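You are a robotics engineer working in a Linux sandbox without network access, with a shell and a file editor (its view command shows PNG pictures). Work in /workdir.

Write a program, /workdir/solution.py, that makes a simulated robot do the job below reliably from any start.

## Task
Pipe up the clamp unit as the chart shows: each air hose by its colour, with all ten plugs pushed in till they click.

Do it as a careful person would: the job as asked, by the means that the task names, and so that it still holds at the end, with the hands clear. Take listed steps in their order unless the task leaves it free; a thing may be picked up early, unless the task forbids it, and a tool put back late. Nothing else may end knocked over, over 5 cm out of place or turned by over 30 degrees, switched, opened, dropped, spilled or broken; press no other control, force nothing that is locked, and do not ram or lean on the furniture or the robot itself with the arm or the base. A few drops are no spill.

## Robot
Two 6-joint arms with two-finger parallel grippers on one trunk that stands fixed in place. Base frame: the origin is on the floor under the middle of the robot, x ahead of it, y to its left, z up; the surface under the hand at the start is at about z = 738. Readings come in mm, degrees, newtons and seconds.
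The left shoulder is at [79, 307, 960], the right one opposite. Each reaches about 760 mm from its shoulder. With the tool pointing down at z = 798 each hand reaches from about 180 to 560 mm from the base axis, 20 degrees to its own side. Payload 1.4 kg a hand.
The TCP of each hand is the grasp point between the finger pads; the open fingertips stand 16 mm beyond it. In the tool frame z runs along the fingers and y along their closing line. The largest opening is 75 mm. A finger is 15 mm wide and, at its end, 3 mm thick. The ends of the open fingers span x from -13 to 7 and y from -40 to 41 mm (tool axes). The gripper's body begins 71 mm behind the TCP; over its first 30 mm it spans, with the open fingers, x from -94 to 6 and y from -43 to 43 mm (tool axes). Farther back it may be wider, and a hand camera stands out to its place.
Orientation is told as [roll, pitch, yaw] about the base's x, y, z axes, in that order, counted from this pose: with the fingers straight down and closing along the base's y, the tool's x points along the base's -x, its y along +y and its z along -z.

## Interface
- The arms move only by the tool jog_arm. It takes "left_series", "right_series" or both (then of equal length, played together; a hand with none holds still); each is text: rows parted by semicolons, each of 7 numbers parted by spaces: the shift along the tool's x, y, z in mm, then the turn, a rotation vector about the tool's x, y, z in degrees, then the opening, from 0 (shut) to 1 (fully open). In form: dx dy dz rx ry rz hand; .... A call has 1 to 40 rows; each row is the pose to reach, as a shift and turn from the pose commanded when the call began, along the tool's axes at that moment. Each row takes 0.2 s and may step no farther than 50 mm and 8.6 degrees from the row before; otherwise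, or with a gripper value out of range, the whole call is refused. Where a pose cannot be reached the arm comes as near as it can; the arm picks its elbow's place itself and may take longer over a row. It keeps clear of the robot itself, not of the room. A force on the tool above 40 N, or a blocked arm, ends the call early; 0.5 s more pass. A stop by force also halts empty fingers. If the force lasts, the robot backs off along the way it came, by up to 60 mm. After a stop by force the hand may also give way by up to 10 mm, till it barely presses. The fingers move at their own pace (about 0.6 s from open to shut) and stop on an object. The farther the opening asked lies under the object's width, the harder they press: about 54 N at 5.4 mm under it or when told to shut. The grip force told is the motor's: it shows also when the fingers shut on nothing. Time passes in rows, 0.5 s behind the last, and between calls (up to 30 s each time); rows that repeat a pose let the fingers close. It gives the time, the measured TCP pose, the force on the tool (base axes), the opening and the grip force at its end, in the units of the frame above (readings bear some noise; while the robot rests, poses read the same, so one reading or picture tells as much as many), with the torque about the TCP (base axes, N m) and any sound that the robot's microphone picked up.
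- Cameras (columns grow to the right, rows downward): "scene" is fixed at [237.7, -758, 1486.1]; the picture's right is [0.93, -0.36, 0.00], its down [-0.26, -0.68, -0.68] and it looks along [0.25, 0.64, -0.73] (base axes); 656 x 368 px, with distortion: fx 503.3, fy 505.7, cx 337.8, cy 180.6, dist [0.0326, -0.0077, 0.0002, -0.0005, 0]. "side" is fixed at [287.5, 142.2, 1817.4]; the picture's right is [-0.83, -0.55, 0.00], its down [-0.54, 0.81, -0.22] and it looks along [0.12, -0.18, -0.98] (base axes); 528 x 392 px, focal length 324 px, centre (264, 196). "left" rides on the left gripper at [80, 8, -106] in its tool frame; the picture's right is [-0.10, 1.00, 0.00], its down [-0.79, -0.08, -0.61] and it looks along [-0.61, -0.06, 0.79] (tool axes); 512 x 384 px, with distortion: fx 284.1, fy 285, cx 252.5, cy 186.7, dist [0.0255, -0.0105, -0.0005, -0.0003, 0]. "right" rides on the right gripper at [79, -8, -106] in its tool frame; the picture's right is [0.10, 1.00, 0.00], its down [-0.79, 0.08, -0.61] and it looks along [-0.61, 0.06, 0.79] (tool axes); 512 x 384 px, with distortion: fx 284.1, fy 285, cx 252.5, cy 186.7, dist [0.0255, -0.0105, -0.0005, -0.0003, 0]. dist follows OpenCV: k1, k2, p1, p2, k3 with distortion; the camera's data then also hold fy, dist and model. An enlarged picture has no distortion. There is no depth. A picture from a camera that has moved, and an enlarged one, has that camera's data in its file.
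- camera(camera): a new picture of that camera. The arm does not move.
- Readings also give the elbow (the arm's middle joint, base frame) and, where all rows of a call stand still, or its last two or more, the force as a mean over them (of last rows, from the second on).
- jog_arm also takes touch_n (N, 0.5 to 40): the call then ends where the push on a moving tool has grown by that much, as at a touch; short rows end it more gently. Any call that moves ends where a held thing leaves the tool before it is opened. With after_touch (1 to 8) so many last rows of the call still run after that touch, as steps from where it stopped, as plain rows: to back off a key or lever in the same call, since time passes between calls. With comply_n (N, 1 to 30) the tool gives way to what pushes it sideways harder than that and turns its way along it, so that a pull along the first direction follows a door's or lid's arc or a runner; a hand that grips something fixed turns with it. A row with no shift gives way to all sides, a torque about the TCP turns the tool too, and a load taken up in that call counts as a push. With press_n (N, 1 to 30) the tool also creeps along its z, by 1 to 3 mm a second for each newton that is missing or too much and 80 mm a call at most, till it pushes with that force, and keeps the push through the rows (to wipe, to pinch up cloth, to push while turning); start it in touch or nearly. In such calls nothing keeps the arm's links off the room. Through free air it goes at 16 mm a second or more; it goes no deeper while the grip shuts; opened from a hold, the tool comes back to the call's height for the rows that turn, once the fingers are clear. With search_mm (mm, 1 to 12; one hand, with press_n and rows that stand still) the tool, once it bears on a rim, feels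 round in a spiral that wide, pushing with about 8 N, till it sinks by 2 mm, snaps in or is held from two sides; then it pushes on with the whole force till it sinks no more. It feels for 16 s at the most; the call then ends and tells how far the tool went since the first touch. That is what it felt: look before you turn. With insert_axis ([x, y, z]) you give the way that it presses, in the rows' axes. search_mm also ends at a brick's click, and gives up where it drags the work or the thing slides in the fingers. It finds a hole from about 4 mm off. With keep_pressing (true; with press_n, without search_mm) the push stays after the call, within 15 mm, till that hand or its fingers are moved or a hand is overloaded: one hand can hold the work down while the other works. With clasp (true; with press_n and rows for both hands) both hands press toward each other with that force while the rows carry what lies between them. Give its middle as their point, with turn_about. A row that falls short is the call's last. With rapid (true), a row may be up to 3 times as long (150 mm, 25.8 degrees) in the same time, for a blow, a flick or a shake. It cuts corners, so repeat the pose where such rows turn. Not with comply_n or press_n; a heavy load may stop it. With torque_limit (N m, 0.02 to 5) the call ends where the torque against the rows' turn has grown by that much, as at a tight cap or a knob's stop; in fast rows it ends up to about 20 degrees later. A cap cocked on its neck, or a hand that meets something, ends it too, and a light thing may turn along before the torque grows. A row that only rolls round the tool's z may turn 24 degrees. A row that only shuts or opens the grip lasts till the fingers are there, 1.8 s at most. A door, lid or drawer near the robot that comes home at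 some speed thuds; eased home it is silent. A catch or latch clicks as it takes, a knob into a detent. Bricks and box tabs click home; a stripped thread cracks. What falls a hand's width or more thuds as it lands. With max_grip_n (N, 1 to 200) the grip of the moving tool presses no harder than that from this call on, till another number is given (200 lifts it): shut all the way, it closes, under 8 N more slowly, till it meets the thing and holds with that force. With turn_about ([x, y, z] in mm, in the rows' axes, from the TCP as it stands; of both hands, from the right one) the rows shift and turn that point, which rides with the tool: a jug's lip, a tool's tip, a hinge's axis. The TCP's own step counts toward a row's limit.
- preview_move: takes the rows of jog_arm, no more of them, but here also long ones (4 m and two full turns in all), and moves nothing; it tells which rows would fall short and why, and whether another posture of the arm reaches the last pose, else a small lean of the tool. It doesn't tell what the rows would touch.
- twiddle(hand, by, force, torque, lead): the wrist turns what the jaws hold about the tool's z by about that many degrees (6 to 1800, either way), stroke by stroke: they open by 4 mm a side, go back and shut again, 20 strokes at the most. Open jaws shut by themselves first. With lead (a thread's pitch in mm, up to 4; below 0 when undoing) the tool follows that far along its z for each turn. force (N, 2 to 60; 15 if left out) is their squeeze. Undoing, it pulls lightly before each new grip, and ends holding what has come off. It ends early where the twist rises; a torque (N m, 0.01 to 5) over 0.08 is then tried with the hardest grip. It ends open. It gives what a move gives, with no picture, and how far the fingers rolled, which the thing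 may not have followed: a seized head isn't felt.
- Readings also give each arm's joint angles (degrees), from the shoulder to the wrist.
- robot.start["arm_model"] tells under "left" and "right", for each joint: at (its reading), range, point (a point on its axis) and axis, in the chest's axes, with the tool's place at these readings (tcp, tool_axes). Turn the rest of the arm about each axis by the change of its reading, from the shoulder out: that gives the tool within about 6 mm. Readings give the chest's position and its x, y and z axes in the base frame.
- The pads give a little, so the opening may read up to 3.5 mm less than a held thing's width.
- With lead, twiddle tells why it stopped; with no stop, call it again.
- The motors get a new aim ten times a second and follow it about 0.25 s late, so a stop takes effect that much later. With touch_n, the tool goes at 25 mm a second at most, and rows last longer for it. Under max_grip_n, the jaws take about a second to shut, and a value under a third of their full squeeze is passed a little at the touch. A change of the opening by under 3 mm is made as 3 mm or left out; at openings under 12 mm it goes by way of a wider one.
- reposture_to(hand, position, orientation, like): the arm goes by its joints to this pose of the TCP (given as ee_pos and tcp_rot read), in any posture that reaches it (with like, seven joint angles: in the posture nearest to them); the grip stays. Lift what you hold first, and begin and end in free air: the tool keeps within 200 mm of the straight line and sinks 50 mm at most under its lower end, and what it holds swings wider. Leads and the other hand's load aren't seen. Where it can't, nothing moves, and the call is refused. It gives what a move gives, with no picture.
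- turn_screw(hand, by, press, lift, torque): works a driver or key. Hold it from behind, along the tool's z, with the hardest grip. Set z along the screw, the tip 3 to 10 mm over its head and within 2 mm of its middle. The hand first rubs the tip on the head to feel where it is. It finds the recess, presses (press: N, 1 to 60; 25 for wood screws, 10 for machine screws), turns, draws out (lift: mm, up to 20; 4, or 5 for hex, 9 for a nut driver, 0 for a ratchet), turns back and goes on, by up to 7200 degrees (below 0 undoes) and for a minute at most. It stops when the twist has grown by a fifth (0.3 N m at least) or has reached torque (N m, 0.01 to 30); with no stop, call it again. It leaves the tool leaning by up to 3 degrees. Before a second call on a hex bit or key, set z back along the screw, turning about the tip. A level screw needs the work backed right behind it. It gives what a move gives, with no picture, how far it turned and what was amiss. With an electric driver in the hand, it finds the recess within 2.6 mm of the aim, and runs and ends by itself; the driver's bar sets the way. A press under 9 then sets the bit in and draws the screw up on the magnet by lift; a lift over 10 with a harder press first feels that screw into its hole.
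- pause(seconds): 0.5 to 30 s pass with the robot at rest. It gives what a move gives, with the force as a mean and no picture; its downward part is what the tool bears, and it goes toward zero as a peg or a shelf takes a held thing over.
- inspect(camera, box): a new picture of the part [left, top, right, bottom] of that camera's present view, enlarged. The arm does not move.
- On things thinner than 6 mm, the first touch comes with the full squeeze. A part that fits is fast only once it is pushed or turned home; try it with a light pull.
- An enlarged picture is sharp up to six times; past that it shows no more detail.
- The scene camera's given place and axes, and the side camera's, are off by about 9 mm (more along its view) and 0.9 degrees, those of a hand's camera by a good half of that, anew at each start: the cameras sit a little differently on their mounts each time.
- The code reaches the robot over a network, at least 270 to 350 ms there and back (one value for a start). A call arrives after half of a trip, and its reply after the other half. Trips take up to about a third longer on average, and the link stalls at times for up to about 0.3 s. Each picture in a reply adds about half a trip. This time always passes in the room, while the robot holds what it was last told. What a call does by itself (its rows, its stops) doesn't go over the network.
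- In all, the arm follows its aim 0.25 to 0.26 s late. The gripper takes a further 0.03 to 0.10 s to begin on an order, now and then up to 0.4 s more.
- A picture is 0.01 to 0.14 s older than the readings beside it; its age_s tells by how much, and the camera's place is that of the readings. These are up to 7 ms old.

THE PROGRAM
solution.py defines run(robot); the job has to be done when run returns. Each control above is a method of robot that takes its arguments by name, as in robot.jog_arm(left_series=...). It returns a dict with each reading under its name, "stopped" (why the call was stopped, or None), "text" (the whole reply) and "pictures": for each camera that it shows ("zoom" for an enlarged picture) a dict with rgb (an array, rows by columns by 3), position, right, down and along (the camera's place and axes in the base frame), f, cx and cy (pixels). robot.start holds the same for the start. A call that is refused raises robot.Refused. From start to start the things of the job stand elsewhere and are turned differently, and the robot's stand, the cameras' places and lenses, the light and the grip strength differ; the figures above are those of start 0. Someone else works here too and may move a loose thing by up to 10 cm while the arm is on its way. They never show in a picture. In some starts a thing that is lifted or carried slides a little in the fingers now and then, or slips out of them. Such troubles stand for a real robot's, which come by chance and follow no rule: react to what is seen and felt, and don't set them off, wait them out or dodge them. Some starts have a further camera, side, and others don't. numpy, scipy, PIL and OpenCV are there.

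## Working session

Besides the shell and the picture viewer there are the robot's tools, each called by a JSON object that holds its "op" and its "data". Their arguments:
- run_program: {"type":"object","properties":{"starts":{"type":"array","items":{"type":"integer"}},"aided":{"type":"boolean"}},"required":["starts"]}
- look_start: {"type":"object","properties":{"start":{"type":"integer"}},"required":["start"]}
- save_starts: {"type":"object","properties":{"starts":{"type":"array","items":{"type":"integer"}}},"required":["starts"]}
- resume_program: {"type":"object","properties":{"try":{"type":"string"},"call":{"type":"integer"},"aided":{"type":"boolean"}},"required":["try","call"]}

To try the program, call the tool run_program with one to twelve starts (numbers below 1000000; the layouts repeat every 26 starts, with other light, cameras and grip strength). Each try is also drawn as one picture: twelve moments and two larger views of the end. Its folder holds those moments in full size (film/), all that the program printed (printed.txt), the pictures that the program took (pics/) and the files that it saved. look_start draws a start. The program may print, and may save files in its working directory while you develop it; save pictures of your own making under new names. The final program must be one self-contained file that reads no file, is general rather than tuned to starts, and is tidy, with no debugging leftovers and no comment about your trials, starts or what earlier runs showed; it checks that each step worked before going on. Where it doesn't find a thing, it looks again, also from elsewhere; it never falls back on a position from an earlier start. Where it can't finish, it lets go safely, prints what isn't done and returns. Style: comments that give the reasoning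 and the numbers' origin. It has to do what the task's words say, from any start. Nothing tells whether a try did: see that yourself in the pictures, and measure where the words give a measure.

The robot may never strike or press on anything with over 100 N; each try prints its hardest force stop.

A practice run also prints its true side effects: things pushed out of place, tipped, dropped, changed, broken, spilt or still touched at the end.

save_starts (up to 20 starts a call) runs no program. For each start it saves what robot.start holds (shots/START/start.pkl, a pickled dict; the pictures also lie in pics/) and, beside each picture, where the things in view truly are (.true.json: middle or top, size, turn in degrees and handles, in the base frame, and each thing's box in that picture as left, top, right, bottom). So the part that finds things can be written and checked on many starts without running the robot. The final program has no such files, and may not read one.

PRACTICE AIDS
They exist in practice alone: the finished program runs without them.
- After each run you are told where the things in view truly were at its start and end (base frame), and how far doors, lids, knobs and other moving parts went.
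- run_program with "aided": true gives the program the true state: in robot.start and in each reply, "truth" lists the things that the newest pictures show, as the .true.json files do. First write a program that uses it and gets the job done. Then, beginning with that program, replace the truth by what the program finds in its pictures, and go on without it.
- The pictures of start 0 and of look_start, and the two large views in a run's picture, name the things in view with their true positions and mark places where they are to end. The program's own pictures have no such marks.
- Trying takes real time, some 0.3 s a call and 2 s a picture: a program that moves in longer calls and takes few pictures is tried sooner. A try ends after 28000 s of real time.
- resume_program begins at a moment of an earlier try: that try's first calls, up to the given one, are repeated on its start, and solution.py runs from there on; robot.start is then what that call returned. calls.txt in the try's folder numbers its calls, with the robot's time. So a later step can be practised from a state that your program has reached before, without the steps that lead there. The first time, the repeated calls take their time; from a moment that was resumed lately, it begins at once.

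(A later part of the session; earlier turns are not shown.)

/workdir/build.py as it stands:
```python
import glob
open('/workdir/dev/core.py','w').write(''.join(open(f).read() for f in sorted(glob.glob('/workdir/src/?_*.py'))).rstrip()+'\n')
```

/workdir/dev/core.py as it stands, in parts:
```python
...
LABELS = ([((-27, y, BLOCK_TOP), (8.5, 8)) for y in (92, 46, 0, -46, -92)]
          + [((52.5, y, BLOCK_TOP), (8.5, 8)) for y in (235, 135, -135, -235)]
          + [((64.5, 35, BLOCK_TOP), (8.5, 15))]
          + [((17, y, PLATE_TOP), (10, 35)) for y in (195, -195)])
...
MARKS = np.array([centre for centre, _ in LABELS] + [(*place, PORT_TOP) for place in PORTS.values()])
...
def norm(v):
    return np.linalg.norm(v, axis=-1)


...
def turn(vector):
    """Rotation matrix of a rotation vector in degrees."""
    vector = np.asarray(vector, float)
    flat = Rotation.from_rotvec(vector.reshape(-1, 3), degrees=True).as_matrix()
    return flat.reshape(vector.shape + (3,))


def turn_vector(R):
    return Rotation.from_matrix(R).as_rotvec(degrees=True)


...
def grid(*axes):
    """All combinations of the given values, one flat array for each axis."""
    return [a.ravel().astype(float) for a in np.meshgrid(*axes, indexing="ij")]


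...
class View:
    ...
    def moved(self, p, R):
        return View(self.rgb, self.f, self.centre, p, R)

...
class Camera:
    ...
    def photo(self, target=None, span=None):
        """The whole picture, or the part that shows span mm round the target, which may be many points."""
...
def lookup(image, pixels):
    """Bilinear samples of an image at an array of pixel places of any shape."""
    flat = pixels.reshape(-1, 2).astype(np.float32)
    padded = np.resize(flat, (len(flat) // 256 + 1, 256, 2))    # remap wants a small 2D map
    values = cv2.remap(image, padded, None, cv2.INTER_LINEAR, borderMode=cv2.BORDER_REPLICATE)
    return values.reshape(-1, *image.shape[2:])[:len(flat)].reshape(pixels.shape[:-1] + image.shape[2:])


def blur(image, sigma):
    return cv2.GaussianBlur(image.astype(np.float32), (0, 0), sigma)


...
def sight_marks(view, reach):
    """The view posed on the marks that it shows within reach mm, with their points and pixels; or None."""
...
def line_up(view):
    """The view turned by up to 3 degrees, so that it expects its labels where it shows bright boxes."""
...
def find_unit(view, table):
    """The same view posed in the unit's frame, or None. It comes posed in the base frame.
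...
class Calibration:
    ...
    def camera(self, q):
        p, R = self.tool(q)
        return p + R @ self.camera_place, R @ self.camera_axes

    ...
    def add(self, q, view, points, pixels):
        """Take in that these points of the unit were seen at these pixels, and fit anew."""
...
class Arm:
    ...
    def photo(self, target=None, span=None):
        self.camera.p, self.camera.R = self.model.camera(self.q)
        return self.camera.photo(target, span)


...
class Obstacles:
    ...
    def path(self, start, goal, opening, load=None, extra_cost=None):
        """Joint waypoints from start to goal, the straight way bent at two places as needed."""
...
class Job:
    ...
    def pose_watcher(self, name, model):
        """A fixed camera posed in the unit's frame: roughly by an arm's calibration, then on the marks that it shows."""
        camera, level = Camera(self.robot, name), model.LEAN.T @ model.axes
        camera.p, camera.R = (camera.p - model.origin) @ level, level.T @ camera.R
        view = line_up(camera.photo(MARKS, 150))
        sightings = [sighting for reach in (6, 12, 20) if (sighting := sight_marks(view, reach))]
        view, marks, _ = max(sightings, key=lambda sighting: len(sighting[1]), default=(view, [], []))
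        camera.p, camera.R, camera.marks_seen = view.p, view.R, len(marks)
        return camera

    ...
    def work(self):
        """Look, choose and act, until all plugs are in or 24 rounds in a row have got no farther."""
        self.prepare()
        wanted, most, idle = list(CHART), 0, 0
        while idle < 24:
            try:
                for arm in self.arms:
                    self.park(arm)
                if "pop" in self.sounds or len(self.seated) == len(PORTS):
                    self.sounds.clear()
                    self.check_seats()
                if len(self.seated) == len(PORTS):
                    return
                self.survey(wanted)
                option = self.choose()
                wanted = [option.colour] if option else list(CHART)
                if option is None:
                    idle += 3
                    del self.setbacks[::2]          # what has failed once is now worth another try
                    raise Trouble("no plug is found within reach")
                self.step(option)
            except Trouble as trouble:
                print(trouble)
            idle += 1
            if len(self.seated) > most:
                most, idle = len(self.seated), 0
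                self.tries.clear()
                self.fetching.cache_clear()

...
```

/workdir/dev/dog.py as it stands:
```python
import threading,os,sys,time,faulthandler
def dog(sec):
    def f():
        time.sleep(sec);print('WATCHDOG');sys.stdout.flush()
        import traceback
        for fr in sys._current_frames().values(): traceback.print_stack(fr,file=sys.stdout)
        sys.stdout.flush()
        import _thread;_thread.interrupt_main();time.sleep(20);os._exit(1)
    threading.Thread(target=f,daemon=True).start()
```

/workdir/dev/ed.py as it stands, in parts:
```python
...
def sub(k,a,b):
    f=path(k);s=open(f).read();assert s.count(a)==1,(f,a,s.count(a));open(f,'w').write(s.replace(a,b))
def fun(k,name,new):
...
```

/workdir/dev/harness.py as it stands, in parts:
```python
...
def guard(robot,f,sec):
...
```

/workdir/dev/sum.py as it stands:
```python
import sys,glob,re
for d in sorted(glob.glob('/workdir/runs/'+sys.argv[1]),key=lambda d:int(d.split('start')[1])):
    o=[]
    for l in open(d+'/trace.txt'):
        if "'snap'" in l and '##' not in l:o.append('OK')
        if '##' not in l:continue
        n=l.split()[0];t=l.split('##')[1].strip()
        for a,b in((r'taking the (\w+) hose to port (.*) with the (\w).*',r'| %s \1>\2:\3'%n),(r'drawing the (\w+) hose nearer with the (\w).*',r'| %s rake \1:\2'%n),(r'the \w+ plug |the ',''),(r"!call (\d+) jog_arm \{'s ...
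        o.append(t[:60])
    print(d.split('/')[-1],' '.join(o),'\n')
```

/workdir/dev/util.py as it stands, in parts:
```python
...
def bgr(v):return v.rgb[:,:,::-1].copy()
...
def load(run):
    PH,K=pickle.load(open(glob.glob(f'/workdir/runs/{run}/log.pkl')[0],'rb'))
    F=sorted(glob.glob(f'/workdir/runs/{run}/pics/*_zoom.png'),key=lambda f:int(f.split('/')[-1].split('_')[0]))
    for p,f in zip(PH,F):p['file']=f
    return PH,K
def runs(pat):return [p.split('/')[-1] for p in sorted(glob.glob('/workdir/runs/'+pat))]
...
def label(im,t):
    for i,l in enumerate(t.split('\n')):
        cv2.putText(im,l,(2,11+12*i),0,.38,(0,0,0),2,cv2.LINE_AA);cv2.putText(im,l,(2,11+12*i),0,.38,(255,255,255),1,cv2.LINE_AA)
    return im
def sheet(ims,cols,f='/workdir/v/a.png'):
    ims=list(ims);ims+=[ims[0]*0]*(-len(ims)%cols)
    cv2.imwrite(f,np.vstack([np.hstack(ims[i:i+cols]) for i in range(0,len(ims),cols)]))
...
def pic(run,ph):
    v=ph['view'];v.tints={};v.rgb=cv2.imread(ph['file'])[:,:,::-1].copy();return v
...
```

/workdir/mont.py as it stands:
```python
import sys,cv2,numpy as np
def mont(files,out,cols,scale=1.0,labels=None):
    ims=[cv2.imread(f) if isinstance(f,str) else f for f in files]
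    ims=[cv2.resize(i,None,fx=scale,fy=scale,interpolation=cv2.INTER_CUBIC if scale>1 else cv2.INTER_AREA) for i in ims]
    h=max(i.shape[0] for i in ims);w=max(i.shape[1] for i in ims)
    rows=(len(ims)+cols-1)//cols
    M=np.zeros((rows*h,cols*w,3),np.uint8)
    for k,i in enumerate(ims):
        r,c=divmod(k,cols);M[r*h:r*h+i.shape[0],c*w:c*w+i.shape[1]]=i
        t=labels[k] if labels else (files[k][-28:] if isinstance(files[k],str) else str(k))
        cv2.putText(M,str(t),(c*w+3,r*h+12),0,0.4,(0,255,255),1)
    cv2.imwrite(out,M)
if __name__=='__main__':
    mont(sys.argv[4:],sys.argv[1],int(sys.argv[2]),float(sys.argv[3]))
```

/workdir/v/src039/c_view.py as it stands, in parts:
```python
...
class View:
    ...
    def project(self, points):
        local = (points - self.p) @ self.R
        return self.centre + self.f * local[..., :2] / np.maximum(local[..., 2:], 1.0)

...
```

```bash
cd /workdir; cat src/c_view.py; cd dev; cat > t.py <<'E'
from util import *
run='045_start602';PH,K=load(run)
for i,p in enumerate(PH[:30]):print(i,p['side'],p['tag'],p['view'].p)
for s in('left','right'):print(K[s].x,len(K[s].sightings),K[s].origin)
i=[i for i,p in enumerate(PH) if 'pose_watcher' in p['tag']][0]
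v=pic(run,PH[i]);im=bgr(v)
for u in v.project(MARKS):cv2.circle(im,tuple(np.round(u).astype(int).tolist()),3,(0,0,255),-1)
w=PH[i+1]['view']
cv2.imwrite('/workdir/v/a.png',im);print(im.shape)
E
python3 t.py
```

```text
# ---------------------------------------------------------------------------
# Pictures, and finding the unit in them.
# ---------------------------------------------------------------------------
class View:
    """An undistorted picture with its camera: place p and axes R (right, down, along)."""

    def __init__(self, rgb, f, centre, p, R):
        self.rgb, self.f, self.centre, self.p, self.R = rgb, f, np.asarray(centre, float), p, R
        self.tints = {}

    def smooth(self):
        return blur(self.rgb, 0.7)

    def moved(self, p, R):
        return View(self.rgb, self.f, self.centre, p, R)

    def project(self, points):
        local = (points - self.p) @ self.R
        return self.centre + self.f * local[..., :2] / np.maximum(local[..., 2:], 1.0)

    def ray(self, pixel):
        offset = (np.asarray(pixel, float) - self.centre) / self.f
        return unit(offset @ self.R[:, :2].T + self.R[:, 2])

    def shows(self, pixel, margin=0):
        size = np.array(self.rgb.shape[1::-1]) - 1
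        return np.all((pixel >= margin) & (pixel <= size - margin), -1)

    def top_view(self, image, centre, half, step):
        """The image as seen from straight above on the level plane through centre."""
        xs, ys = (np.arange(-round(h / step), round(h / step) + 1) * step for h in half)
        points = np.stack(np.broadcast_arrays(xs[:, None], ys, 0.0), -1) + centre
        pixels = self.project(points)
        return lookup(image, pixels), points, self.shows(pixels)


class Camera:
    """Takes enlarged pictures, which come without distortion. As made, it is posed in the base frame."""

    def __init__(self, robot, name):
        picture = robot.start["pictures"].get(name) or robot.camera(camera=name)["pictures"][name]
        self.robot, self.name = robot, name
        self.size = np.array(picture["rgb"].shape[1::-1], float)
        self.f, self.centre = picture["f"], [picture["cx"], picture["cy"]]
        self.p = np.array(picture["position"], float)
        self.R = turn(turn_vector(np.column_stack([picture["right"], picture["down"], picture["along"]])))
        self.marks_seen = 0                         # how many of the unit's marks a fixed camera is posed on

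    def photo(self, target=None, span=None):
        """The whole picture, or the part that shows span mm round the target, which may be many points."""
        box = np.r_[0, 0, self.size]
        if target is not None:
            depth = max(np.mean((target - self.p) @ self.R[:, 2]), 50)
            pixels = View(None, self.f, self.centre, self.p, self.R).project(np.atleast_2d(target))
            size = self.size * np.clip(max((np.ptp(pixels, 0) + span * self.f / depth) / self.size), 1 / 6, 1)
            corner = np.clip((pixels.min(0) + pixels.max(0) - size) / 2, 0, self.size - size)
            box = np.r_[corner, corner + size]
        picture = self.robot.inspect(camera=self.name, box=[int(round(b)) for b in box])["pictures"]["zoom"]
        return View(np.ascontiguousarray(picture["rgb"]), picture["f"],
                    [picture["cx"] - 0.5, picture["cy"] - 0.5], self.p, self.R)


def lookup(image, pixels):
    """Bilinear samples of an image at an array of pixel places of any shape."""
    flat = pixels.reshape(-1, 2).astype(np.float32)
    padded = np.resize(flat, (len(flat) // 256 + 1, 256, 2))    # remap wants a small 2D map
    values = cv2.remap(image, padded, None, cv2.INTER_LINEAR, borderMode=cv2.BORDER_REPLICATE)
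    return values.reshape(-1, *image.shape[2:])[:len(flat)].reshape(pixels.shape[:-1] + image.shape[2:])


def blur(image, sigma):
    return cv2.GaussianBlur(image.astype(np.float32), (0, 0), sigma)


def disc(radius):
    size = 2 * max(1, int(round(radius))) + 1
    return cv2.getStructuringElement(cv2.MORPH_ELLIPSE, (size, size))


def find_marks(view, reach):
    """Labels and port holes within reach mm of where the view expects them: points, pixels."""
    step = 0.5
    grey = view.rgb.min(2).astype(np.float32)
    marks = [(np.array(c, float), np.array(h, float), False) for c, h in LABELS]
    marks += [(port_top(name), np.full(2, HOLE_RADIUS), True) for name in PORTS]
    points, pixels = [], []
    for centre, half, is_hole in marks:
        sight = view.p - centre
        if unit(sight)[2] < 0.25 or not view.shows(view.project(centre + np.outer([1, -1], [*half, 0])), 6).all():
            continue
        border = np.round(half) + (2 if is_hole else 3)
        x, y = np.meshgrid(*(np.arange(-b, b + step, step) for b in border), indexing="ij")
        patch = view.top_view(grey, centre, border + reach, step)[0]
        if is_hole:
            pattern = np.clip((np.hypot(x, y) - HOLE_RADIUS) / step + 0.5, 0, 1)
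        else:                                       # wipe out the writing, leaving a white box
            pattern = np.clip(np.minimum(half[0] - abs(x), half[1] - abs(y)) / step + 0.5, 0, 1)
            patch = cv2.morphologyEx(patch, cv2.MORPH_CLOSE, disc(2 / step))
        pattern = blur(pattern, max(0.6, 0.6 * norm(sight) / view.f / step))
        match = cv2.matchTemplate(patch, pattern, cv2.TM_CCOEFF_NORMED)
        i, j = np.unravel_index(match.argmax(), match.shape)
        if match[i, j] < 0.75 or min(i, j) == 0 or max(i, j) == len(match) - 1:
            continue
        shift = np.array([i + vertex(*match[i - 1:i + 2, j]), j + vertex(*match[i, j - 1:j + 2])]) * step - reach
        points.append(centre)
        pixels.append(view.project(centre + [*shift, 0]))
    return np.reshape(points, (-1, 3)), np.reshape(pixels, (-1, 2))


def vertex(before, peak, after):
    """Offset of the top of a parabola through three neighbouring samples."""
    return 0.5 * (after - before) / np.maximum(2 * peak - before - after, 1e-9)


def resect(view, points, pixels):
    """Move the camera so that the points fall on the pixels. Gives the view and each miss in mm.

    The camera's height and tilt are known to some 15 mm and 4 degrees even before calibration."""
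    scale = norm(points - view.p)[:, None] / view.f

    def posed(x):
        return view.moved(view.p + x[:3], turn(x[3:]) @ view.R)

    def residual(x):
        return np.r_[((posed(x).project(points) - pixels) * scale).ravel(), x / [60, 60, 30, 8, 8, 20]]

    fit = least_squares(residual, np.zeros(6), loss="soft_l1", max_nfev=30)
    return posed(fit.x), norm(fit.fun[:-6].reshape(-1, 2))


def sight_marks(view, reach):
    """The view posed on the marks that it shows within reach mm, with their points and pixels; or None."""
    for reach in (reach, 4, 2):
        points, pixels = find_marks(view, reach)
        if len(points) < 5:
            return None
        view, miss = resect(view, points, pixels)
    good = miss < 0.4 + 0.4 * norm(points - view.p) / view.f
    return (view, points[good], pixels[good]) if good.sum() >= 5 else None


def line_up(view):
    """The view turned by up to 3 degrees, so that it expects its labels where it shows bright boxes."""
    grey = blur(view.rgb.min(2), 0.5)
    rim = np.array([(x, y, 0) for x in (-1, 0, 1) for y in (-1, 0, 1) if x or y])
    shifts = np.transpose(grid(*2 * [np.arange(-0.05 * view.f, 0.05 * view.f)]))
    merit = -(norm(shifts) / (0.01 * view.f)) ** 2
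    for centre, half in LABELS:
        inside, outside = (lookup(grey, view.project(centre + rim * np.add([*half, 0], margin)) + shifts[:, None])
                           for margin in (-1.5, 3))
        merit += np.clip(np.percentile(inside - outside, 25, axis=1), 0, 60)
    right, down = np.degrees(shifts[merit.argmax()] / view.f)
    return view.moved(view.p, view.R @ turn([down, -right, 0]))


def find_unit(view, table):
    """The same view posed in the unit's frame, or None. It comes posed in the base frame.

    Dark signs on white are picked out in a top view. Each pair of them is tried as a pair
    of the unit's labels, and the best guesses are checked on label edges and port holes."""
    step = 1.5
    grey = view.rgb.min(2).astype(np.float32)
    top, places, seen = view.top_view(grey, np.array([450, 0, table + BLOCK_TOP]), (380, 750), step)
    wiped = cv2.morphologyEx(top, cv2.MORPH_CLOSE, disc(4.5 / step))
    white = blur(wiped, 3 / step)
    signs = (blur(wiped - top, 3 / step) + 0.5 * (white - blur(wiped, 10 / step))) * white * seen
    peaks = np.argwhere((signs == cv2.dilate(signs, disc(12 / step))) & (signs > 0))
    peaks = peaks[np.argsort(-signs[tuple(peaks.T)])[:90]]
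    if len(peaks) < 4:
        return None
    spots = places[tuple(peaks.T)]
    found = spots[:, 0] + 1j * spots[:, 1]           # complex numbers make turning a product
    labels = np.array([centre for centre, _ in LABELS[:10]])
    model = labels[:, 0] + 1j * labels[:, 1]
    guesses = []
    for a, b in ((0, 2), (1, 3), (2, 4), (0, 4), (0, 6), (4, 7), (5, 6), (7, 8), (6, 7)):
        factor = (found[None] - found[:, None]) / (model[b] - model[a])
        i, j = np.nonzero((abs(abs(factor) - 1) < 0.2) & (abs(np.angle(factor)) < 1.35))
        guesses.append(found[i, None] + factor[i, j, None] * (model - model[a]))
    guesses = np.concatenate(guesses)
    gaps = abs(guesses[:, :, None] - found)
    best, best_count = None, 7                       # eight marks do not line up by chance
    for k in np.argsort(-np.exp(-(gaps.min(2) / 8) ** 2).sum(1))[:12]:
        hit = gaps[k].min(1) < 12
        factor = (guesses[k, 0] - guesses[k, 4]) / (model[0] - model[4])
        origin = guesses[k, 2] - factor * model[2]
        back = about(2, -np.angle(factor))
        posed = view.moved(back @ (view.p - [origin.real, origin.imag, table]), back @ view.R)
        posed = resect(posed, labels[hit], view.project(spots[gaps[k].argmin(1)[hit]]))[0]
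        sighting = sight_marks(posed, 8)
        if sighting and len(sighting[1]) > best_count:
            best, best_count = sighting[0], len(sighting[1])
        if best_count >= 16:
            break
    return best


0 scene glance<prepare<work [ 266.  -545.  1489.6]
1 right search_unit<calibrate<prepare [-217.  -185.9  388.4]
2 right calibrate<prepare<work [ -23.5 -115.4  241.9]
3 right calibrate<prepare<work [-125.5  112.3  181.1]
4 right calibrate<prepare<work [  26.  -283.8  274.4]
5 right calibrate<prepare<work [-189.  -104.7  232.6]
6 right calibrate<prepare<work [-199.1  -64.5  240.7]
7 right calibrate<prepare<work [ -58.4 -259.2  286.9]
8 right calibrate<prepare<work [-175.3 -112.9  241.4]
9 right calibrate<prepare<work [-33.  156.7 256.5]
10 left search_unit<calibrate<prepare [-214.3  188.2  387.8]
11 left calibrate<prepare<work [  2.5  88.  268.7]
12 left calibrate<prepare<work [ 21.5 280.6 275.3]
13 left calibrate<prepare<work [-120.   171.3  238.1]
14 left calibrate<prepare<work [-172.2 -149.6  199.3]
15 left calibrate<prepare<work [-128.  -182.3  220.7]
16 left calibrate<prepare<work [-19.3 -11.8 250.4]
17 left calibrate<prepare<work [-16.1  30.4 220.3]
18 left calibrate<prepare<work [-208.4  152.9  240.2]
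19 scene pose_watcher<prepare<work [-149.1 -517.7  748.1]
20 scene scan<survey<work [-166.6 -493.5  756.4]
21 scene measure<scan<survey [-166.6 -493.5  756.4]
22 scene measure<scan<survey [-166.6 -493.5  756.4]
23 scene measure<scan<survey [-166.6 -493.5  756.4]
24 scene measure<scan<survey [-166.6 -493.5  756.4]
25 scene measure<scan<survey [-166.6 -493.5  756.4]
26 scene scan<survey<work [-166.6 -493.5  756.4]
27 scene measure<scan<survey [-166.6 -493.5  756.4]
28 scene measure<scan<survey [-166.6 -493.5  756.4]
29 scene measure<scan<survey [-166.6 -493.5  756.4]
[ 88.1 -37.2   1.6  -0.1   0.2  -2.9   0.   -0.    0.4   1.9  -2.2   7.3  -1.   -0.5   4.1   0.2  -0.   -0. ] 8 [438.1 -37.2 739.6]
[108.8 -25.7  -2.    0.1   0.1  -2.4   0.    0.1   0.3  -1.9   0.6   0.7  -1.5   3.7   2.4   0.2   0.4  -0. ] 9 [458.8 -25.7 736. ]
(373, 656, 3)
```

View /workdir/v/a.png

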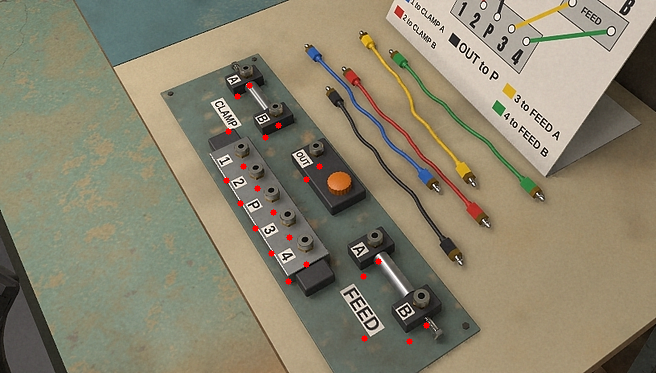

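```bash
cd /workdir/dev; cat > t.py <<'E'
from util import *
run='045_start602';PH,K=load(run)
i=19
v=pic(run,PH[i]);im=bgr(v)
w=PH[i+1]['view']
def dots(v,c):
    for u in v.project(MARKS):cv2.circle(im,tuple(np.round(u).astype(int).tolist()),3,c,-1)
dots(v.moved(w.p,w.R),(0,255,0))
l=line_up(v);dots(l,(255,0,255))
for reach in (6,12,20):
    s=sight_marks(l,reach);print(reach,s and len(s[1]))
print(v.f, turn_vector(v.R.T@l.R))
g=pic(run,PH[0]);p=find_unit(g,738);print(p and p.p, p and len(sight_marks(p,4)[1]))
cv2.imwrite('/workdir/v/a.png',im)
E
python3 t.py
```

```text
6 7
12 7
20 7
678.3 [ 0.3 -0.9  0. ]
[-167.6 -540.4  752.9] 15
```

View /workdir/v/a.png

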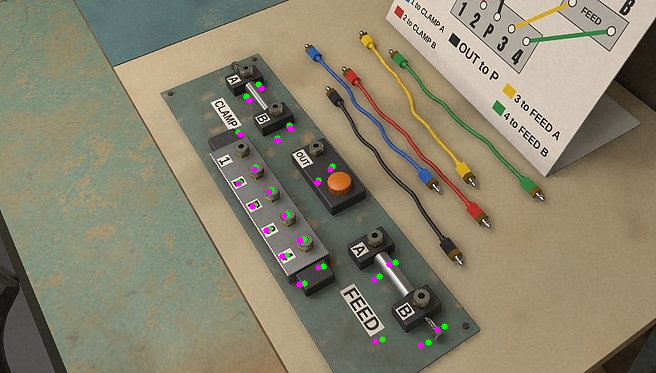

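```bash
cd /workdir/dev; cat ed.py; cat > e.py <<'E'
from ed import *
fun('c','line_up','''def line_up(view):
    """The view turned by up to 4 degrees so that it expects its labels where it shows bright boxes.

    The manifold's labels look alike, so the four best ways are given."""
    grey = blur(view.rgb.min(2), 0.5)
    rim = np.array([(x, y, 0) for x in (-1, 0, 1) for y in (-1, 0, 1) if x or y])
    shifts = np.transpose(grid(*2 * [np.linspace(-0.07, 0.07, 101) * view.f]))
    merit = -(norm(shifts) / (0.02 * view.f)) ** 2
    for centre, half in LABELS:
        inside, outside = (lookup(grey, view.project(centre + rim * np.add([*half, 0], margin)) + shifts[:, None])
                           for margin in (-1.5, 3))
        merit += np.clip(np.percentile(inside - outside, 25, axis=1), 0, 60)
    for _ in range(4):
        shift = shifts[merit.argmax()]
        merit[norm(shifts - shift) < 0.012 * view.f] = -np.inf
        right, down = np.degrees(shift / view.f)
        yield view.moved(view.p, view.R @ turn([down, -right, 0]))
''')
sub('h','''        view = line_up(camera.photo(MARKS, 150))
        sightings = [sighting for reach in (6, 12, 20) if (sighting := sight_marks(view, reach))]
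''','''        view = camera.photo(MARKS, 150)
        sightings = filter(None, (sight_marks(guess, reach) for guess in line_up(view) for reach in (6, 12, 20)))
''')
E
python3 e.py; cd ..; python3 build.py; cd dev; cat > t_pw.py <<'E'
from util import *
for run in runs(sys.argv[1]):
    try:PH,K=load(run)
    except Exception:continue
    for i,p in enumerate(PH[:60]):
        if 'pose_watcher' not in p['tag'] or 'file' not in p:continue
        v=pic(run,p);t=time.time()
        S=[s for g in line_up(v) for reach in (6,12,20) if (s:=sight_marks(g,reach))]
        used=[q['view'] for q in PH[i+1:] if q['side']==p['side']]
        b=max(S,key=lambda s:len(s[1]),default=None)
        d=b and used and norm(b[0].project(MARKS)-v.moved(used[0].p,used[0].R).project(MARKS)).max()
        wrong=b and max([len(s[1]) for s in S if norm(b[0].project(MARKS)-s[0].project(MARKS)).mean()>8],default=0)
        print(run,p['side'],b and len(b[1]),'wrong',wrong,'d %.1f'%(d or 0),'prior %.0f'%(norm(b[0].project(MARKS)-v.project(MARKS)).mean()/v.f*1000 if b else -1),'%.1fs'%(time.time()-t))
E
python3 t_pw.py '04[45]_*' & python3 t_pw.py '03[578]_*' > /tmp/o2; wait; cat /tmp/o2
```

```text
import re,glob
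def path(k):return glob.glob('/workdir/src/%s_*.py'%k)[0]
def sub(k,a,b):
    f=path(k);s=open(f).read();assert s.count(a)==1,(f,a,s.count(a));open(f,'w').write(s.replace(a,b))
def fun(k,name,new):
    f=path(k);L=open(f).read().split('\n')
    I=[i for i,l in enumerate(L) if re.match(r' *(def|class) %s\b'%name,l)];assert len(I)==1,(name,I)
    i=I[0];ind=len(L[i])-len(L[i].lstrip());j=i+1
    while j<len(L) and (not L[j].strip() or len(L[j])-len(L[j].lstrip())>ind):j+=1
    k=j
    while not L[k-1].strip():k-=1
    L[i:(k if new.strip() else j)]=new.strip('\n').rstrip().split('\n') if new.strip() else []
    open(f,'w').write('\n'.join(L))
044_start320 scene 18 wrong 8 d 0.0 prior 35 0.6s
044_start323 scene 19 wrong 8 d 0.0 prior 10 0.6s
044_start406 scene 21 wrong 8 d 0.0 prior 19 0.6s
044_start407 scene 21 wrong 8 d 0.0 prior 34 0.7s
044_start502 scene 16 wrong 8 d 0.0 prior 10 0.7s
044_start505 scene 22 wrong 8 d 0.0 prior 9 0.7s
044_start554 scene 17 wrong 0 d 0.0 prior 33 0.6s
044_start574 scene 19 wrong 8 d 0.0 prior 13 0.6s
044_start585 scene 17 wrong 6 d 0.0 prior 7 0.7s
044_start596 scene 14 wrong 5 d 0.0 prior 10 0.6s
044_start599 scene 22 wrong 8 d 0.0 prior 26 0.7s
044_start8 scene 6 wrong 0 d 0.0 prior 37 0.4s
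045_start502 scene 16 wrong 8 d 0.0 prior 10 0.7s
045_start574 scene 19 wrong 8 d 0.0 prior 13 0.6s
045_start600 scene 22 wrong 8 d 0.0 prior 21 0.7s
045_start601 scene 20 wrong 8 d 0.0 prior 18 0.6s
045_start602 scene 19 wrong 7 d 38.6 prior 34 0.5s
045_start603 scene 20 wrong 8 d 0.0 prior 15 0.6s
045_start604 scene 18 wrong 8 d 0.0 prior 24 0.6s
045_start605 scene 15 wrong 0 d 0.0 prior 12 0.5s
045_start607 scene 21 wrong 8 d 0.0 prior 22 0.7s
045_start608 scene 22 wrong 8 d 0.0 prior 10 0.7s
045_start609 scene 20 wrong 8 d 0.0 prior 17 0.6s
045_start610 scene 21 wrong 8 d 0.0 prior 15 0.6s
035_start102 scene None wrong None d 0.0 prior -1 0.1s
035_start102 side None wrong None d 0.0 prior -1 0.2s
035_start102 side 20 wrong 7 d 0.0 prior 0 0.6s
035_start12 scene None wrong None d 0.0 prior -1 0.1s
035_start12 scene 21 wrong 8 d 0.0 prior 0 0.7s
035_start12 side None wrong None d 0.0 prior -1 0.4s
035_start12 side 11 wrong 0 d 0.0 prior 0 0.3s
035_start2 scene None wrong None d 0.0 prior -1 0.1s
035_start2 scene 15 wrong 7 d 0.0 prior 0 0.5s
035_start2 side None wrong None d 0.0 prior -1 0.3s
035_start2 side 18 wrong 5 d 0.0 prior 0 0.6s
035_start200 scene None wrong None d 0.0 prior -1 0.1s
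035_start200 scene 21 wrong 8 d 0.0 prior 0 0.6s
035_start200 side None wrong None d 0.0 prior -1 0.1s
035_start200 side 21 wrong 8 d 0.1 prior 0 0.6s
035_start201 scene None wrong None d 0.0 prior -1 0.1s
035_start201 scene 22 wrong 8 d 0.0 prior 0 0.7s
035_start201 side None wrong None d 0.0 prior -1 0.1s
035_start204 scene None wrong None d 0.0 prior -1 0.3s
035_start204 scene 22 wrong 8 d 0.0 prior 0 0.8s
035_start204 side None wrong None d 0.0 prior -1 0.2s
035_start204 side 22 wrong 8 d 0.0 prior 0 0.7s
035_start205 scene None wrong None d 0.0 prior -1 0.1s
035_start205 scene 20 wrong 8 d 0.0 prior 0 0.7s
035_start205 side None wrong None d 0.0 prior -1 0.1s
035_start205 side 17 wrong 8 d 0.0 prior 0 0.5s
035_start209 scene None wrong None d 0.0 prior -1 0.1s
035_start209 side None wrong None d 0.0 prior -1 0.4s
035_start209 side 19 wrong 7 d 0.0 prior 0 0.8s
035_start21 scene None wrong None d 0.0 prior -1 0.5s
035_start21 scene 13 wrong 0 d 0.0 prior 0 0.4s
035_start21 side None wrong None d 0.0 prior -1 0.2s
035_start21 side 19 wrong 9 d 0.0 prior 0 0.8s
035_start211 scene None wrong None d 0.0 prior -1 0.1s
035_start211 scene 20 wrong 8 d 0.1 prior 0 0.6s
035_start211 side None wrong None d 0.0 prior -1 0.4s
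035_start211 side 22 wrong 8 d 0.0 prior 0 0.6s
035_start4 scene None wrong None d 0.0 prior -1 0.1s
035_start4 scene 17 wrong 7 d 0.1 prior 0 0.6s
035_start4 side None wrong None d 0.0 prior -1 0.1s
035_start4 side 20 wrong 7 d 0.0 prior 0 0.6s
035_start8 scene None wrong None d 0.0 prior -1 0.1s
035_start8 side None wrong None d 0.0 prior -1 0.4s
035_start8 side 19 wrong 7 d 0.0 prior 0 0.8s
037_start102 scene None wrong None d 0.0 prior -1 0.1s
037_start102 side None wrong None d 0.0 prior -1 0.2s
037_start102 side 20 wrong 7 d 0.0 prior 0 0.6s
037_start111 scene None wrong None d 0.0 prior -1 0.1s
037_start111 scene 19 wrong 8 d 0.0 prior 0 0.6s
037_start111 side None wrong None d 0.0 prior -1 0.1s
037_start111 side 12 wrong 0 d 0.0 prior 0 0.4s
037_start112 scene None wrong None d 0.0 prior -1 0.1s
037_start112 scene 20 wrong 8 d 0.0 prior 0 0.6s
037_start112 side None wrong None d 0.0 prior -1 0.1s
037_start112 side 16 wrong 7 d 0.0 prior 0 0.6s
037_start200 scene None wrong None d 0.0 prior -1 0.1s
037_start200 scene 21 wrong 8 d 0.0 prior 0 0.7s
037_start200 side None wrong None d 0.0 prior -1 0.1s
037_start200 side 21 wrong 8 d 0.1 prior 0 0.6s
037_start201 scene None wrong None d 0.0 prior -1 0.1s
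037_start201 scene 22 wrong 8 d 0.0 prior 0 0.7s
037_start201 side None wrong None d 0.0 prior -1 0.1s
037_start302 scene None wrong None d 0.0 prior -1 0.1s
037_start302 scene 21 wrong 8 d 0.0 prior 0 0.6s
037_start302 side None wrong None d 0.0 prior -1 0.1s
037_start302 side 16 wrong 0 d 0.1 prior 0 0.4s
037_start308 scene None wrong None d 0.0 prior -1 0.1s
037_start308 scene 20 wrong 8 d 0.0 prior 0 0.7s
037_start308 side None wrong None d 0.0 prior -1 0.1s
037_start308 side 16 wrong 5 d 0.0 prior 0 0.4s
037_start320 scene None wrong None d 0.0 prior -1 0.2s
037_start320 scene 18 wrong 8 d 0.0 prior 0 0.6s
037_start320 side None wrong None d 0.0 prior -1 0.4s
037_start320 side 17 wrong 7 d 0.0 prior 0 0.7s
037_start321 scene None wrong None d 0.0 prior -1 0.4s
037_start321 scene 18 wrong 0 d 0.0 prior 0 0.4s
037_start321 side None wrong None d 0.0 prior -1 0.1s
037_start321 side 19 wrong 8 d 0.0 prior 0 0.5s
037_start322 scene None wrong None d 0.0 prior -1 0.1s
037_start322 scene 21 wrong 8 d 0.0 prior 0 0.7s
037_start322 side None wrong None d 0.0 prior -1 0.2s
037_start322 side 12 wrong 0 d 0.0 prior 0 0.3s
037_start323 scene None wrong None d 0.0 prior -1 0.1s
037_start323 side None wrong None d 0.0 prior -1 0.3s
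037_start323 side 22 wrong 8 d 0.0 prior 0 0.6s
037_start8 scene None wrong None d 0.0 prior -1 0.1s
037_start8 side None wrong None d 0.0 prior -1 0.4s
037_start8 side 20 wrong 7 d 0.0 prior 0 0.8s
038_start320 scene None wrong None d 0.0 prior -1 0.2s
038_start320 scene 18 wrong 8 d 0.0 prior 0 0.6s
038_start320 side None wrong None d 0.0 prior -1 0.4s
038_start320 side 17 wrong 7 d 0.0 prior 0 0.7s
038_start323 scene None wrong None d 0.0 prior -1 0.1s
038_start323 side None wrong None d 0.0 prior -1 0.3s
038_start323 side 22 wrong 8 d 0.0 prior 0 0.6s
038_start400 scene None wrong None d 0.0 prior -1 0.1s
038_start400 side None wrong None d 0.0 prior -1 0.1s
038_start400 side 19 wrong 8 d 0.0 prior 0 0.6s
038_start401 scene None wrong None d 0.0 prior -1 0.1s
038_start401 scene 21 wrong 8 d 0.0 prior 0 0.6s
038_start401 side None wrong None d 0.0 prior -1 0.2s
038_start401 side 22 wrong 8 d 0.0 prior 0 0.8s
038_start402 scene None wrong None d 0.0 prior -1 0.2s
038_start402 scene 19 wrong 8 d 0.0 prior 0 0.6s
038_start402 side None wrong None d 0.0 prior -1 0.5s
038_start402 side 11 wrong 0 d 0.0 prior 0 0.3s
038_start403 scene None wrong None d 0.0 prior -1 0.2s
038_start403 scene 18 wrong 8 d 0.0 prior 0 0.6s
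038_start403 side None wrong None d 0.0 prior -1 0.2s
038_start403 side 16 wrong 7 d 0.0 prior 0 0.6s
038_start404 scene None wrong None d 0.0 prior -1 0.1s
038_start404 side None wrong None d 0.0 prior -1 0.3s
038_start404 side 22 wrong 8 d 0.0 prior 0 0.8s
038_start405 scene None wrong None d 0.0 prior -1 0.1s
038_start405 side None wrong None d 0.0 prior -1 0.2s
038_start405 side 19 wrong 8 d 0.0 prior 0 0.6s
038_start406 scene None wrong None d 0.0 prior -1 0.1s
038_start406 scene 21 wrong 8 d 0.0 prior 0 0.6s
038_start406 side None wrong None d 0.0 prior -1 0.3s
038_start406 side 21 wrong 8 d 0.0 prior 0 0.7s
038_start407 scene None wrong None d 0.0 prior -1 0.1s
038_start407 scene 21 wrong 8 d 0.0 prior 0 0.7s
038_start407 side None wrong None d 0.0 prior -1 0.2s
038_start407 side 22 wrong 8 d 0.0 prior 0 0.7s
038_start408 scene None wrong None d 0.0 prior -1 0.4s
038_start408 scene 19 wrong 0 d 0.0 prior 0 0.5s
038_start408 side None wrong None d 0.0 prior -1 0.1s
038_start8 scene None wrong None d 0.0 prior -1 0.1s
038_start8 side None wrong None d 0.0 prior -1 0.4s
038_start8 side 19 wrong 7 d 0.0 prior 0 0.8s
```

```bash
cd /workdir/dev; cat t_sl.py t_h.py t_feas.py; python3 sum.py '044_*' | grep -A0 "start8 \|start320\|start554\|start585" | sed 's/shifting \([a-z]*\) hose with \(.\)[a-z]* arm/| shift \1:\2/g; s/no plug is found within reach/NOPLUG/g' | cut -c1-1100; cat > t.py <<'E'
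from util import *
for s in (8,320,554,585,574):
    PH,K=load('044_start%d'%s);print(s,K['left'].origin,K['left'].x[5],K['right'].origin,K['right'].x[5])
ims=[]
for s in (8,320,554,585):
    f=glob.glob('/workdir/shots/%d/pics/*side.png'%s) or glob.glob('/workdir/shots/%d/pics/*scene.png'%s)
    ims.append(label(cv2.resize(cv2.imread(f[0]),(528,392)),str(s)))
sheet(ims,2)
E
python3 t.py
```

```text
from util import *
az=lambda v:np.degrees(np.arctan2(v[...,1],v[...,0]))
def ranges(ok):
    if ok.all():return 'all'
    s=np.where(ok&~np.roll(ok,1))[0];o=[]
    for a in s:
        b=a
        while ok[(b+1)%180]:b+=1
        o.append('%.0f..%.0f'%(az(SIDES[a]),az(SIDES[b%180])))
    return ' '.join(o)
for run,c,port in(('044_start585','yellow','3'),('044_start585','black','P'),('044_start585','red','2'),('044_start320','green','4')):
    K=load(run)[1];j=thaw(K,0);j.loose={c:[] for c in CHART};j.curves={}
    print(run,port,'anchor az %.0f'%az(port_top(CHART[c][0])-port_top(port)))
    for a in j.workers:
      for s in(-40,-20,-5,5,15,25,35,42,46,70,80):
        o=j.obstacles(a,seated_plug(c,port));x=setting(o,ideal_hold(c,s),port)
        if np.isfinite(x.min()):print('  ',a.side[0],s,'min %.0f'%x.min(),ranges(x<100))
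from util import *
import collections
az=lambda v:np.degrees(np.arctan2(v[...,1],v[...,0]))
run,i=sys.argv[1],int(sys.argv[2]);K=load(run)[1];j=thaw(K,i)
print('origin',K['right'].origin,'yaw %.0f'%K['right'].x[5],'shoulders',[a.model.shoulder() for a in j.arms],[a.side for a in j.workers],j.seated)
for c in sys.argv[3].split(','):
  for port in CHART[c]:
    if port in j.seated:continue
    least,H=j.holds(c,port)
    for a,h in H.items():
        print(c,port,a.side[0],' '.join('%d:%.0f@%.0f'%(s,(x[1]+least).min(),az(SIDES[x[1].argmin()])) for s,x in zip(SLANTS,h)))
    if not j.anchor(c):
        l,e,w=j.landings(c,port);least,H=j.holds(c,port,e);print('   later %.0f'%l,'with extra',[(a.side[0],' '.join('%d:%.0f@%.0f>%.0f'%(s,(x[1]+least).min(),az(SIDES[x[1].argmin()]),az(w[x[1].argmin()])) for s,x in zip(SLANTS,h) if np.isfinite(x[1].min()))) for a,h in H.items()])
from sim import *
import multiprocessing as mp
def f(k):
    j=make(k) if k>=1000 else fakejob(*B[k][0]);j.loose={c:[] for c in CHART};j.curves={};o=[]
    for c in CHART:
        cost,port=j.beginning(c,frozenset());t=j.lanes(c)[4].min()
        o.append((cost,t,port!=CHART[c][1]))
    return k,o
if __name__=='__main__':
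    with mp.Pool(2) as p:R=dict(p.map(f,sorted(B)))
    pickle.dump(R,open('feas.pkl','wb'))
    for k,o in sorted(R.items(),key=lambda x:B[x[0]][0][3]):
        if max(a+b for a,b,c in o)>130:print(k,k%26,B[k][0].round(),' '.join('%s %.0f+%.0f%s'%(c[:3],a,b,'B'*x) for c,(a,b,x) in zip(CHART,o) if a+b>130))
    print(len(R))
044_start8 | shift green:r | shift green:r | 132 green>FB:r OK beginning green hose afresh | 225 green>FB:r pop@236 OK | 283 green>4:l cannot be set in as it is held | shift green:r fingers do not hold green plug: they are 0.0 mm apart | 350 green>4:l cannot be set in as it is held beginning green hose afresh | 403 green>FB:r fingers do not hold green plug: they are 19.7 mm apart | 433 green>FB:r pop@446 !call 472 jog_arm {'right hand out of reach, approached as f OK beginning green hose afresh | 519 green>FB:r pop@530 !call 545 jog_arm {'right hand out of reach, approached as f OK | shift green:l is not seen where it was beginning green hose afresh | 616 green>FB:r pop@627 STOP661(force on tool passed i) did not click in port FB did not click in port FB OK beginning green hose afresh | 803 green>FB:r STOP817(force on tool passed i) pop@820 something keeps from port FB something keeps from port FB something keeps from port FB does not go into port FB | shift green:r | 1007 green>FB:r TIME UP 
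--
044_start320 | shift yellow:l | shift yellow:r | 164 yellow>3:l OK | shift yellow:r | 250 yellow>FA:l fingers do not get round yellow plug | 281 yellow>FA:l OK | shift black:r | shift blue:l | 437 black>P:l is not seen where it was | 488 black>P:l OK | shift black:r is not seen where it was | 567 black>OUT:r OK | shift red:r | 653 red>2:l OK | 719 red>CB:l cannot be set in as it is held | 744 red>CB:r OK | 789 blue>1:l OK | 851 blue>CA:l OK | 895 rake green:r | 904 rake green:r | 913 rake green:r | shift green:l | 954 rake green:r | 968 rake green:l | shift green:r | shift green:r | shift green:r | 1075 rake green:r | 1084 rake green:r | shift green:l | shift green:l | 1147 rake green:l | shift green:l | 1207 rake green:r | shift green:r | 1241 rake green:l | 1250 rake green:l TIME UP 
--
044_start554 | shift green:r | shift green:r | 137 green>FB:r OK beginning green hose afresh | 204 green>FB:r pop@215 OK beginning green hose afresh | 280 green>FB:r pop@291 OK | shift green:l | 372 green>4:l cannot be set in as it is held | 403 green>4:l cannot be set in as it is held | 432 green>4:l cannot be set in as it is held | 457 green>4:l cannot be set in as it is held beginning green hose afresh | 499 green>FB:r pop@510 !call 525 jog_arm {'right hand out of reach, approached as f OK beginning green hose afresh | 596 green>FB:r pop@607 OK | shift green:r | shift green:r beginning green hose afresh | 727 green>FB:r pop@738 OK beginning green hose afresh | 800 green>FB:r STOP813(force on tool passed i) OK | shift green:r | shift green:r beginning green hose afresh | 943 green>FB:r pop@954 OK | shift green:l is not seen where it was not done: black into OUT, black into P, red into CB, red int 
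--
044_start585 | 69 green>FB:r OK | 129 green>4:r OK | 180 rake yellow:r | 195 rake yellow:r | 210 rake yellow:r | 225 rake yellow:r | shift red:r | 272 rake yellow:r | 287 rake yellow:r | shift yellow:r | 334 rake yellow:r | 349 rake yellow:r | shift yellow:r | 394 rake yellow:r | 422 rake yellow:r | 450 rake yellow:r | 478 rake yellow:r | 506 rake yellow:r | 535 rake yellow:r | 564 rake yellow:r | 592 rake yellow:r | 621 rake yellow:r | 649 rake yellow:r | 677 rake yellow:r | 707 rake yellow:r | 735 rake yellow:r not done: black into OUT, black into P, red into CB, red int 
8 [ 197.1 -176.7  742.2] -11.417334327471593 [ 207.  -182.6  743.8] -11.657008468239782
320 [ 199.  -181.1  736.4] -11.530254511334592 [ 207.2 -183.1  739.2] -11.74195161016019
554 [ 197.8 -180.6  735.6] -11.58651837546969 [ 207.2 -182.6  738. ] -11.745153127872982
585 [ 136.7 -435.6  738. ] -58.419370816321035 [ 117.6 -465.3  752.6] -58.79625889633318
574 [476.4   8.1 741.3] 40.64764057006082 [496.1  11.  737.8] 40.9242192017271Traceback (most recent call last):
  File "/workdir/dev/t.py", line 7, in <module>
    ims.append(label(cv2.resize(cv2.imread(f[0]),(528,392)),str(s)))
                                           ~^^^
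IndexError: list index out of range
```

View /workdir/v/a.png

```text
The path /workdir/v/a.png does not exist. Please provide a valid path.
```

```bash
cd /workdir/dev; ls ../shots | head -3; ls ../shots/585 ../shots/585/* ../runs/044_start585 ../runs/044_start585/film| head -40; sed -n 1,25p sim.py; cat > t.py <<'E'
from util import *
B=pickle.load(open('boards.pkl','rb'))
print(len(B))
for l in range(26):
    print(l,' '.join('%d:(%.0f,%.0f,%.0f)'%(k,*np.array(B[k][0])[[0,1,3]]) for k in sorted(B) if k%26==l))
E
python3 t.py
```

```text
0
1
10
../shots/585/start.pkl

../runs/044_start585:
calls.txt
film
film.png
log.pkl
pics
printed.txt
solution.py
trace.txt

../runs/044_start585/film:
00_0s.png
01_44s.png
02_88s.png
03_179s.png
04_250s.png
05_352s.png
06_493s.png
07_679s.png
08_891s.png
09_1101s.png
10_1291s.png
11_1435s.png

../shots/585:
pics
start.pkl

../shots/585/pics:
000_left.json
000_left.png
000_left.true.json
000_right.json
000_right.png
000_right.true.json
000_scene.json
000_scene.png
000_scene.true.json
# planning-level dry run: sim.py start[,start..] [seed]
from util import *
import core,collections
B=pickle.load(open('boards.pkl','rb'));az=lambda v:np.degrees(np.arctan2(v[...,1],v[...,0]))
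class A(Fake):
    def pose(s):return s.model.tool(s.q)
    def resync(s):pass
    def move(s,w,pace=1):
        j=s.job
        if j.held and j.anchor(j.held.colour):
            q=np.vstack([np.linspace(a,b,25) for a,b in zip([s.q,*w],w)]);p,R=s.model.tool(q);P=p+R@j.held.p;X=R@j.held.axis;an=seated_plug(j.held.colour,j.anchor(j.held.colour))
            H=az(apply(turn(unit(np.cross(X,UP))*angle_between(X,UP)[:,None]),-R[:,:,2]));j.phi+=list(H-az(an.p-P));j.d+=list(norm(an.at(HOSE_END+30)-P-(HOSE_END+30)*X))
        s.q=np.array(w[-1]);s.width=17 if j.held else s.opening;return True
    def grip(s,o,*a,**k):s.opening=s.width=o
    sweeps=Arm.sweeps
    def photo(s,*a):return s.job
class J(Job):
    def prepare(s):pass
    def check_seats(s):pass
    def look_closely(s,*a):pass
    def check_hold(s,*a):pass
    def push(s,*a):pass
    def survey(s,w):
        for c in CHART:
            for p in s.loose[c]:p.score=1
162
0 0:(406,-140,-3) 104:(458,-166,-3) 312:(445,-154,-3) 520:(410,-147,-3) 546:(392,-157,-3) 572:(451,-164,-3) 598:(407,-161,-3)
1 1:(268,11,5) 105:(370,-267,-40) 313:(261,-10,5) 521:(251,9,5) 547:(377,-262,-40) 573:(276,13,5) 599:(448,-186,-40)
2 2:(225,20,-4) 106:(226,23,-4) 314:(221,24,-4) 522:(399,175,-4) 548:(393,167,-4) 574:(483,9,41)
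3 3:(328,-88,-8) 107:(321,-102,-8) 315:(335,-85,-8) 523:(326,-78,-7) 549:(336,-89,-8) 575:(323,-96,-8)
4 4:(451,-19,-2) 108:(463,-34,-2) 316:(306,27,-3) 524:(310,27,-2) 550:(459,-26,-2) 576:(449,-36,-2)
5 5:(375,-120,-3) 109:(477,-98,-3) 317:(364,-98,-4) 525:(468,-135,-3) 551:(360,-104,-3) 577:(364,-92,-3)
6 6:(450,-55,-7) 110:(359,-46,-7) 318:(448,-50,-7) 500:(359,-32,-7) 526:(462,-50,-6) 552:(362,-38,-7) 578:(453,-51,-7)
7 7:(274,-86,4) 111:(413,-236,-41) 319:(279,-97,5) 501:(283,-118,5) 527:(409,-238,-41) 553:(280,-106,4) 579:(285,-91,4)
8 8:(232,-189,-11) 112:(218,-182,-11) 528:(496,-92,-11) 554:(217,-163,-10) 580:(217,-167,-11)
9 9:(452,-78,-10) 113:(351,-91,-10) 529:(446,-90,-10) 555:(448,-90,-10) 581:(454,-79,-10)
10 10:(274,-147,-15) 114:(283,-127,-15) 504:(457,-34,-15) 530:(277,-147,-15) 556:(476,-38,-14) 582:(474,-28,-15)
11 11:(359,-165,-6) 115:(396,149,-6) 505:(482,-144,39) 531:(360,-162,-6) 557:(364,-169,-7) 583:(361,-144,-6)
12 12:(457,80,1) 116:(360,32,1) 506:(351,28,1) 532:(451,103,1) 558:(446,89,1) 584:(361,42,1)
13 13:(372,-221,-13) 117:(365,-208,-13) 507:(425,-226,-13) 533:(424,-240,-13) 559:(378,-203,-13)
14 14:(473,144,7) 118:(266,20,6) 300:(465,130,6) 508:(277,7,6) 534:(418,-221,-39) 560:(450,133,6) 586:(271,28,6)
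15 15:(307,35,11) 119:(396,289,56) 301:(443,125,11) 509:(393,287,56) 535:(395,277,56) 561:(304,55,11) 587:(299,32,11)
16 16:(375,-20,13) 302:(334,328,59) 510:(374,-19,14) 536:(384,-5,13) 562:(375,-33,14) 588:(449,106,13)
17 17:(490,-59,-9) 303:(310,0,-8) 511:(489,-11,36) 537:(498,11,36) 563:(489,-76,-9) 589:(306,14,-9)
18 18:(278,45,9) 304:(292,44,9) 512:(412,-284,-36) 538:(283,35,9) 564:(276,45,9) 590:(300,44,9)
19 19:(222,15,8) 305:(232,6,9) 513:(395,-265,-37) 539:(412,-252,-36) 565:(228,11,9) 591:(228,11,9)
20 20:(453,-26,-3) 306:(306,21,-3) 514:(317,5,-2) 540:(302,-2,-3) 566:(464,2,-3) 592:(299,3,-4)
21 21:(350,-97,1) 307:(354,-81,1) 515:(467,-74,1) 541:(457,-101,1) 567:(460,-98,1) 593:(360,-83,1)
22 22:(416,116,-13) 100:(422,102,-13) 308:(438,-246,-58) 516:(356,-199,-14) 542:(353,-194,-13) 568:(414,110,-13) 594:(351,-173,-13)
23 23:(410,-119,-10) 101:(420,-114,-10) 309:(411,-120,-9) 517:(409,-117,-10) 543:(459,-124,-9) 569:(399,-118,-10) 595:(399,-127,-10)
24 24:(394,-21,-1) 102:(313,-319,-47) 310:(317,-343,-46) 518:(320,-341,-46) 544:(300,-336,-47) 570:(297,-334,-46)
25 25:(352,27,4) 103:(347,35,5) 311:(375,-322,-40) 519:(349,22,5) 545:(347,35,5) 571:(386,-323,-41) 597:(346,20,4)
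```

View /workdir/runs/044_start585/film/00_0s.png

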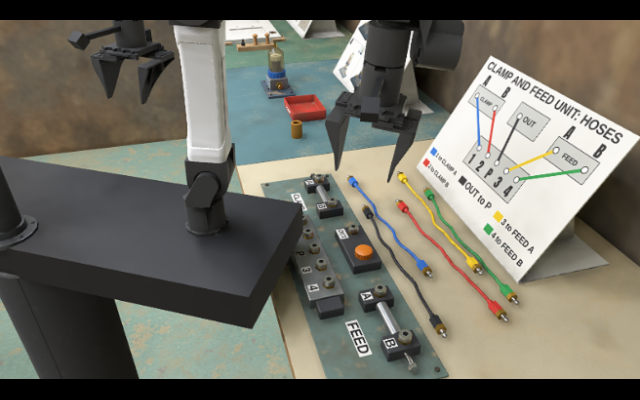

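View /workdir/runs/044_start8/film/03_179s.png

```text
The path /workdir/runs/044_start8/film/03_179s.png does not exist. Please provide a valid path.
```

```bash
ls /workdir/runs/044_start8/film/
```

```text
00_0s.png
01_60s.png
02_119s.png
03_195s.png
04_305s.png
05_476s.png
06_727s.png
07_948s.png
08_1169s.png
09_1368s.png
10_1689s.png
11_2002s.png
```

```bash
cd /workdir; tail -qn1 runs/045_*/printed.txt; cat > solution.py <<'E'
import sys;sys.path.insert(0,'/workdir/dev')
import harness,core
def run(robot):harness.guard(robot,lambda r,k:core.run(r),3300)
E
for s in 509 511 537 512 518 527 547 571 565 528 530 534; do echo -n "$s:$(ls shots/$s/pics | grep -c side.png) "; done; cp -r src v/src046
```

```text
seated 10 sim 1818 cpu 472 real 3128 pics 523
seated 0 sim 2216 cpu 350 real 3613 pics 632
seated 10 sim 1429 cpu 325 real 2621 pics 351
seated 10 sim 1710 cpu 450 real 2919 pics 556
seated 5 sim 2125 cpu 804 real 3602 pics 675
seated 10 sim 1375 cpu 321 real 2577 pics 433
seated 10 sim 1518 cpu 371 real 2683 pics 485
seated 10 sim 1294 cpu 234 real 2284 pics 338
seated 10 sim 1836 cpu 497 real 3242 pics 564
seated 10 sim 1749 cpu 417 real 3024 pics 424
seated 10 sim 1455 cpu 332 real 2623 pics 440
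seated 10 sim 1458 cpu 345 real 2614 pics 407
509:1 511:1 537:1 512:1 518:1 527:1 547:1 571:1 565:1 528:1 530:1 534:1 
```

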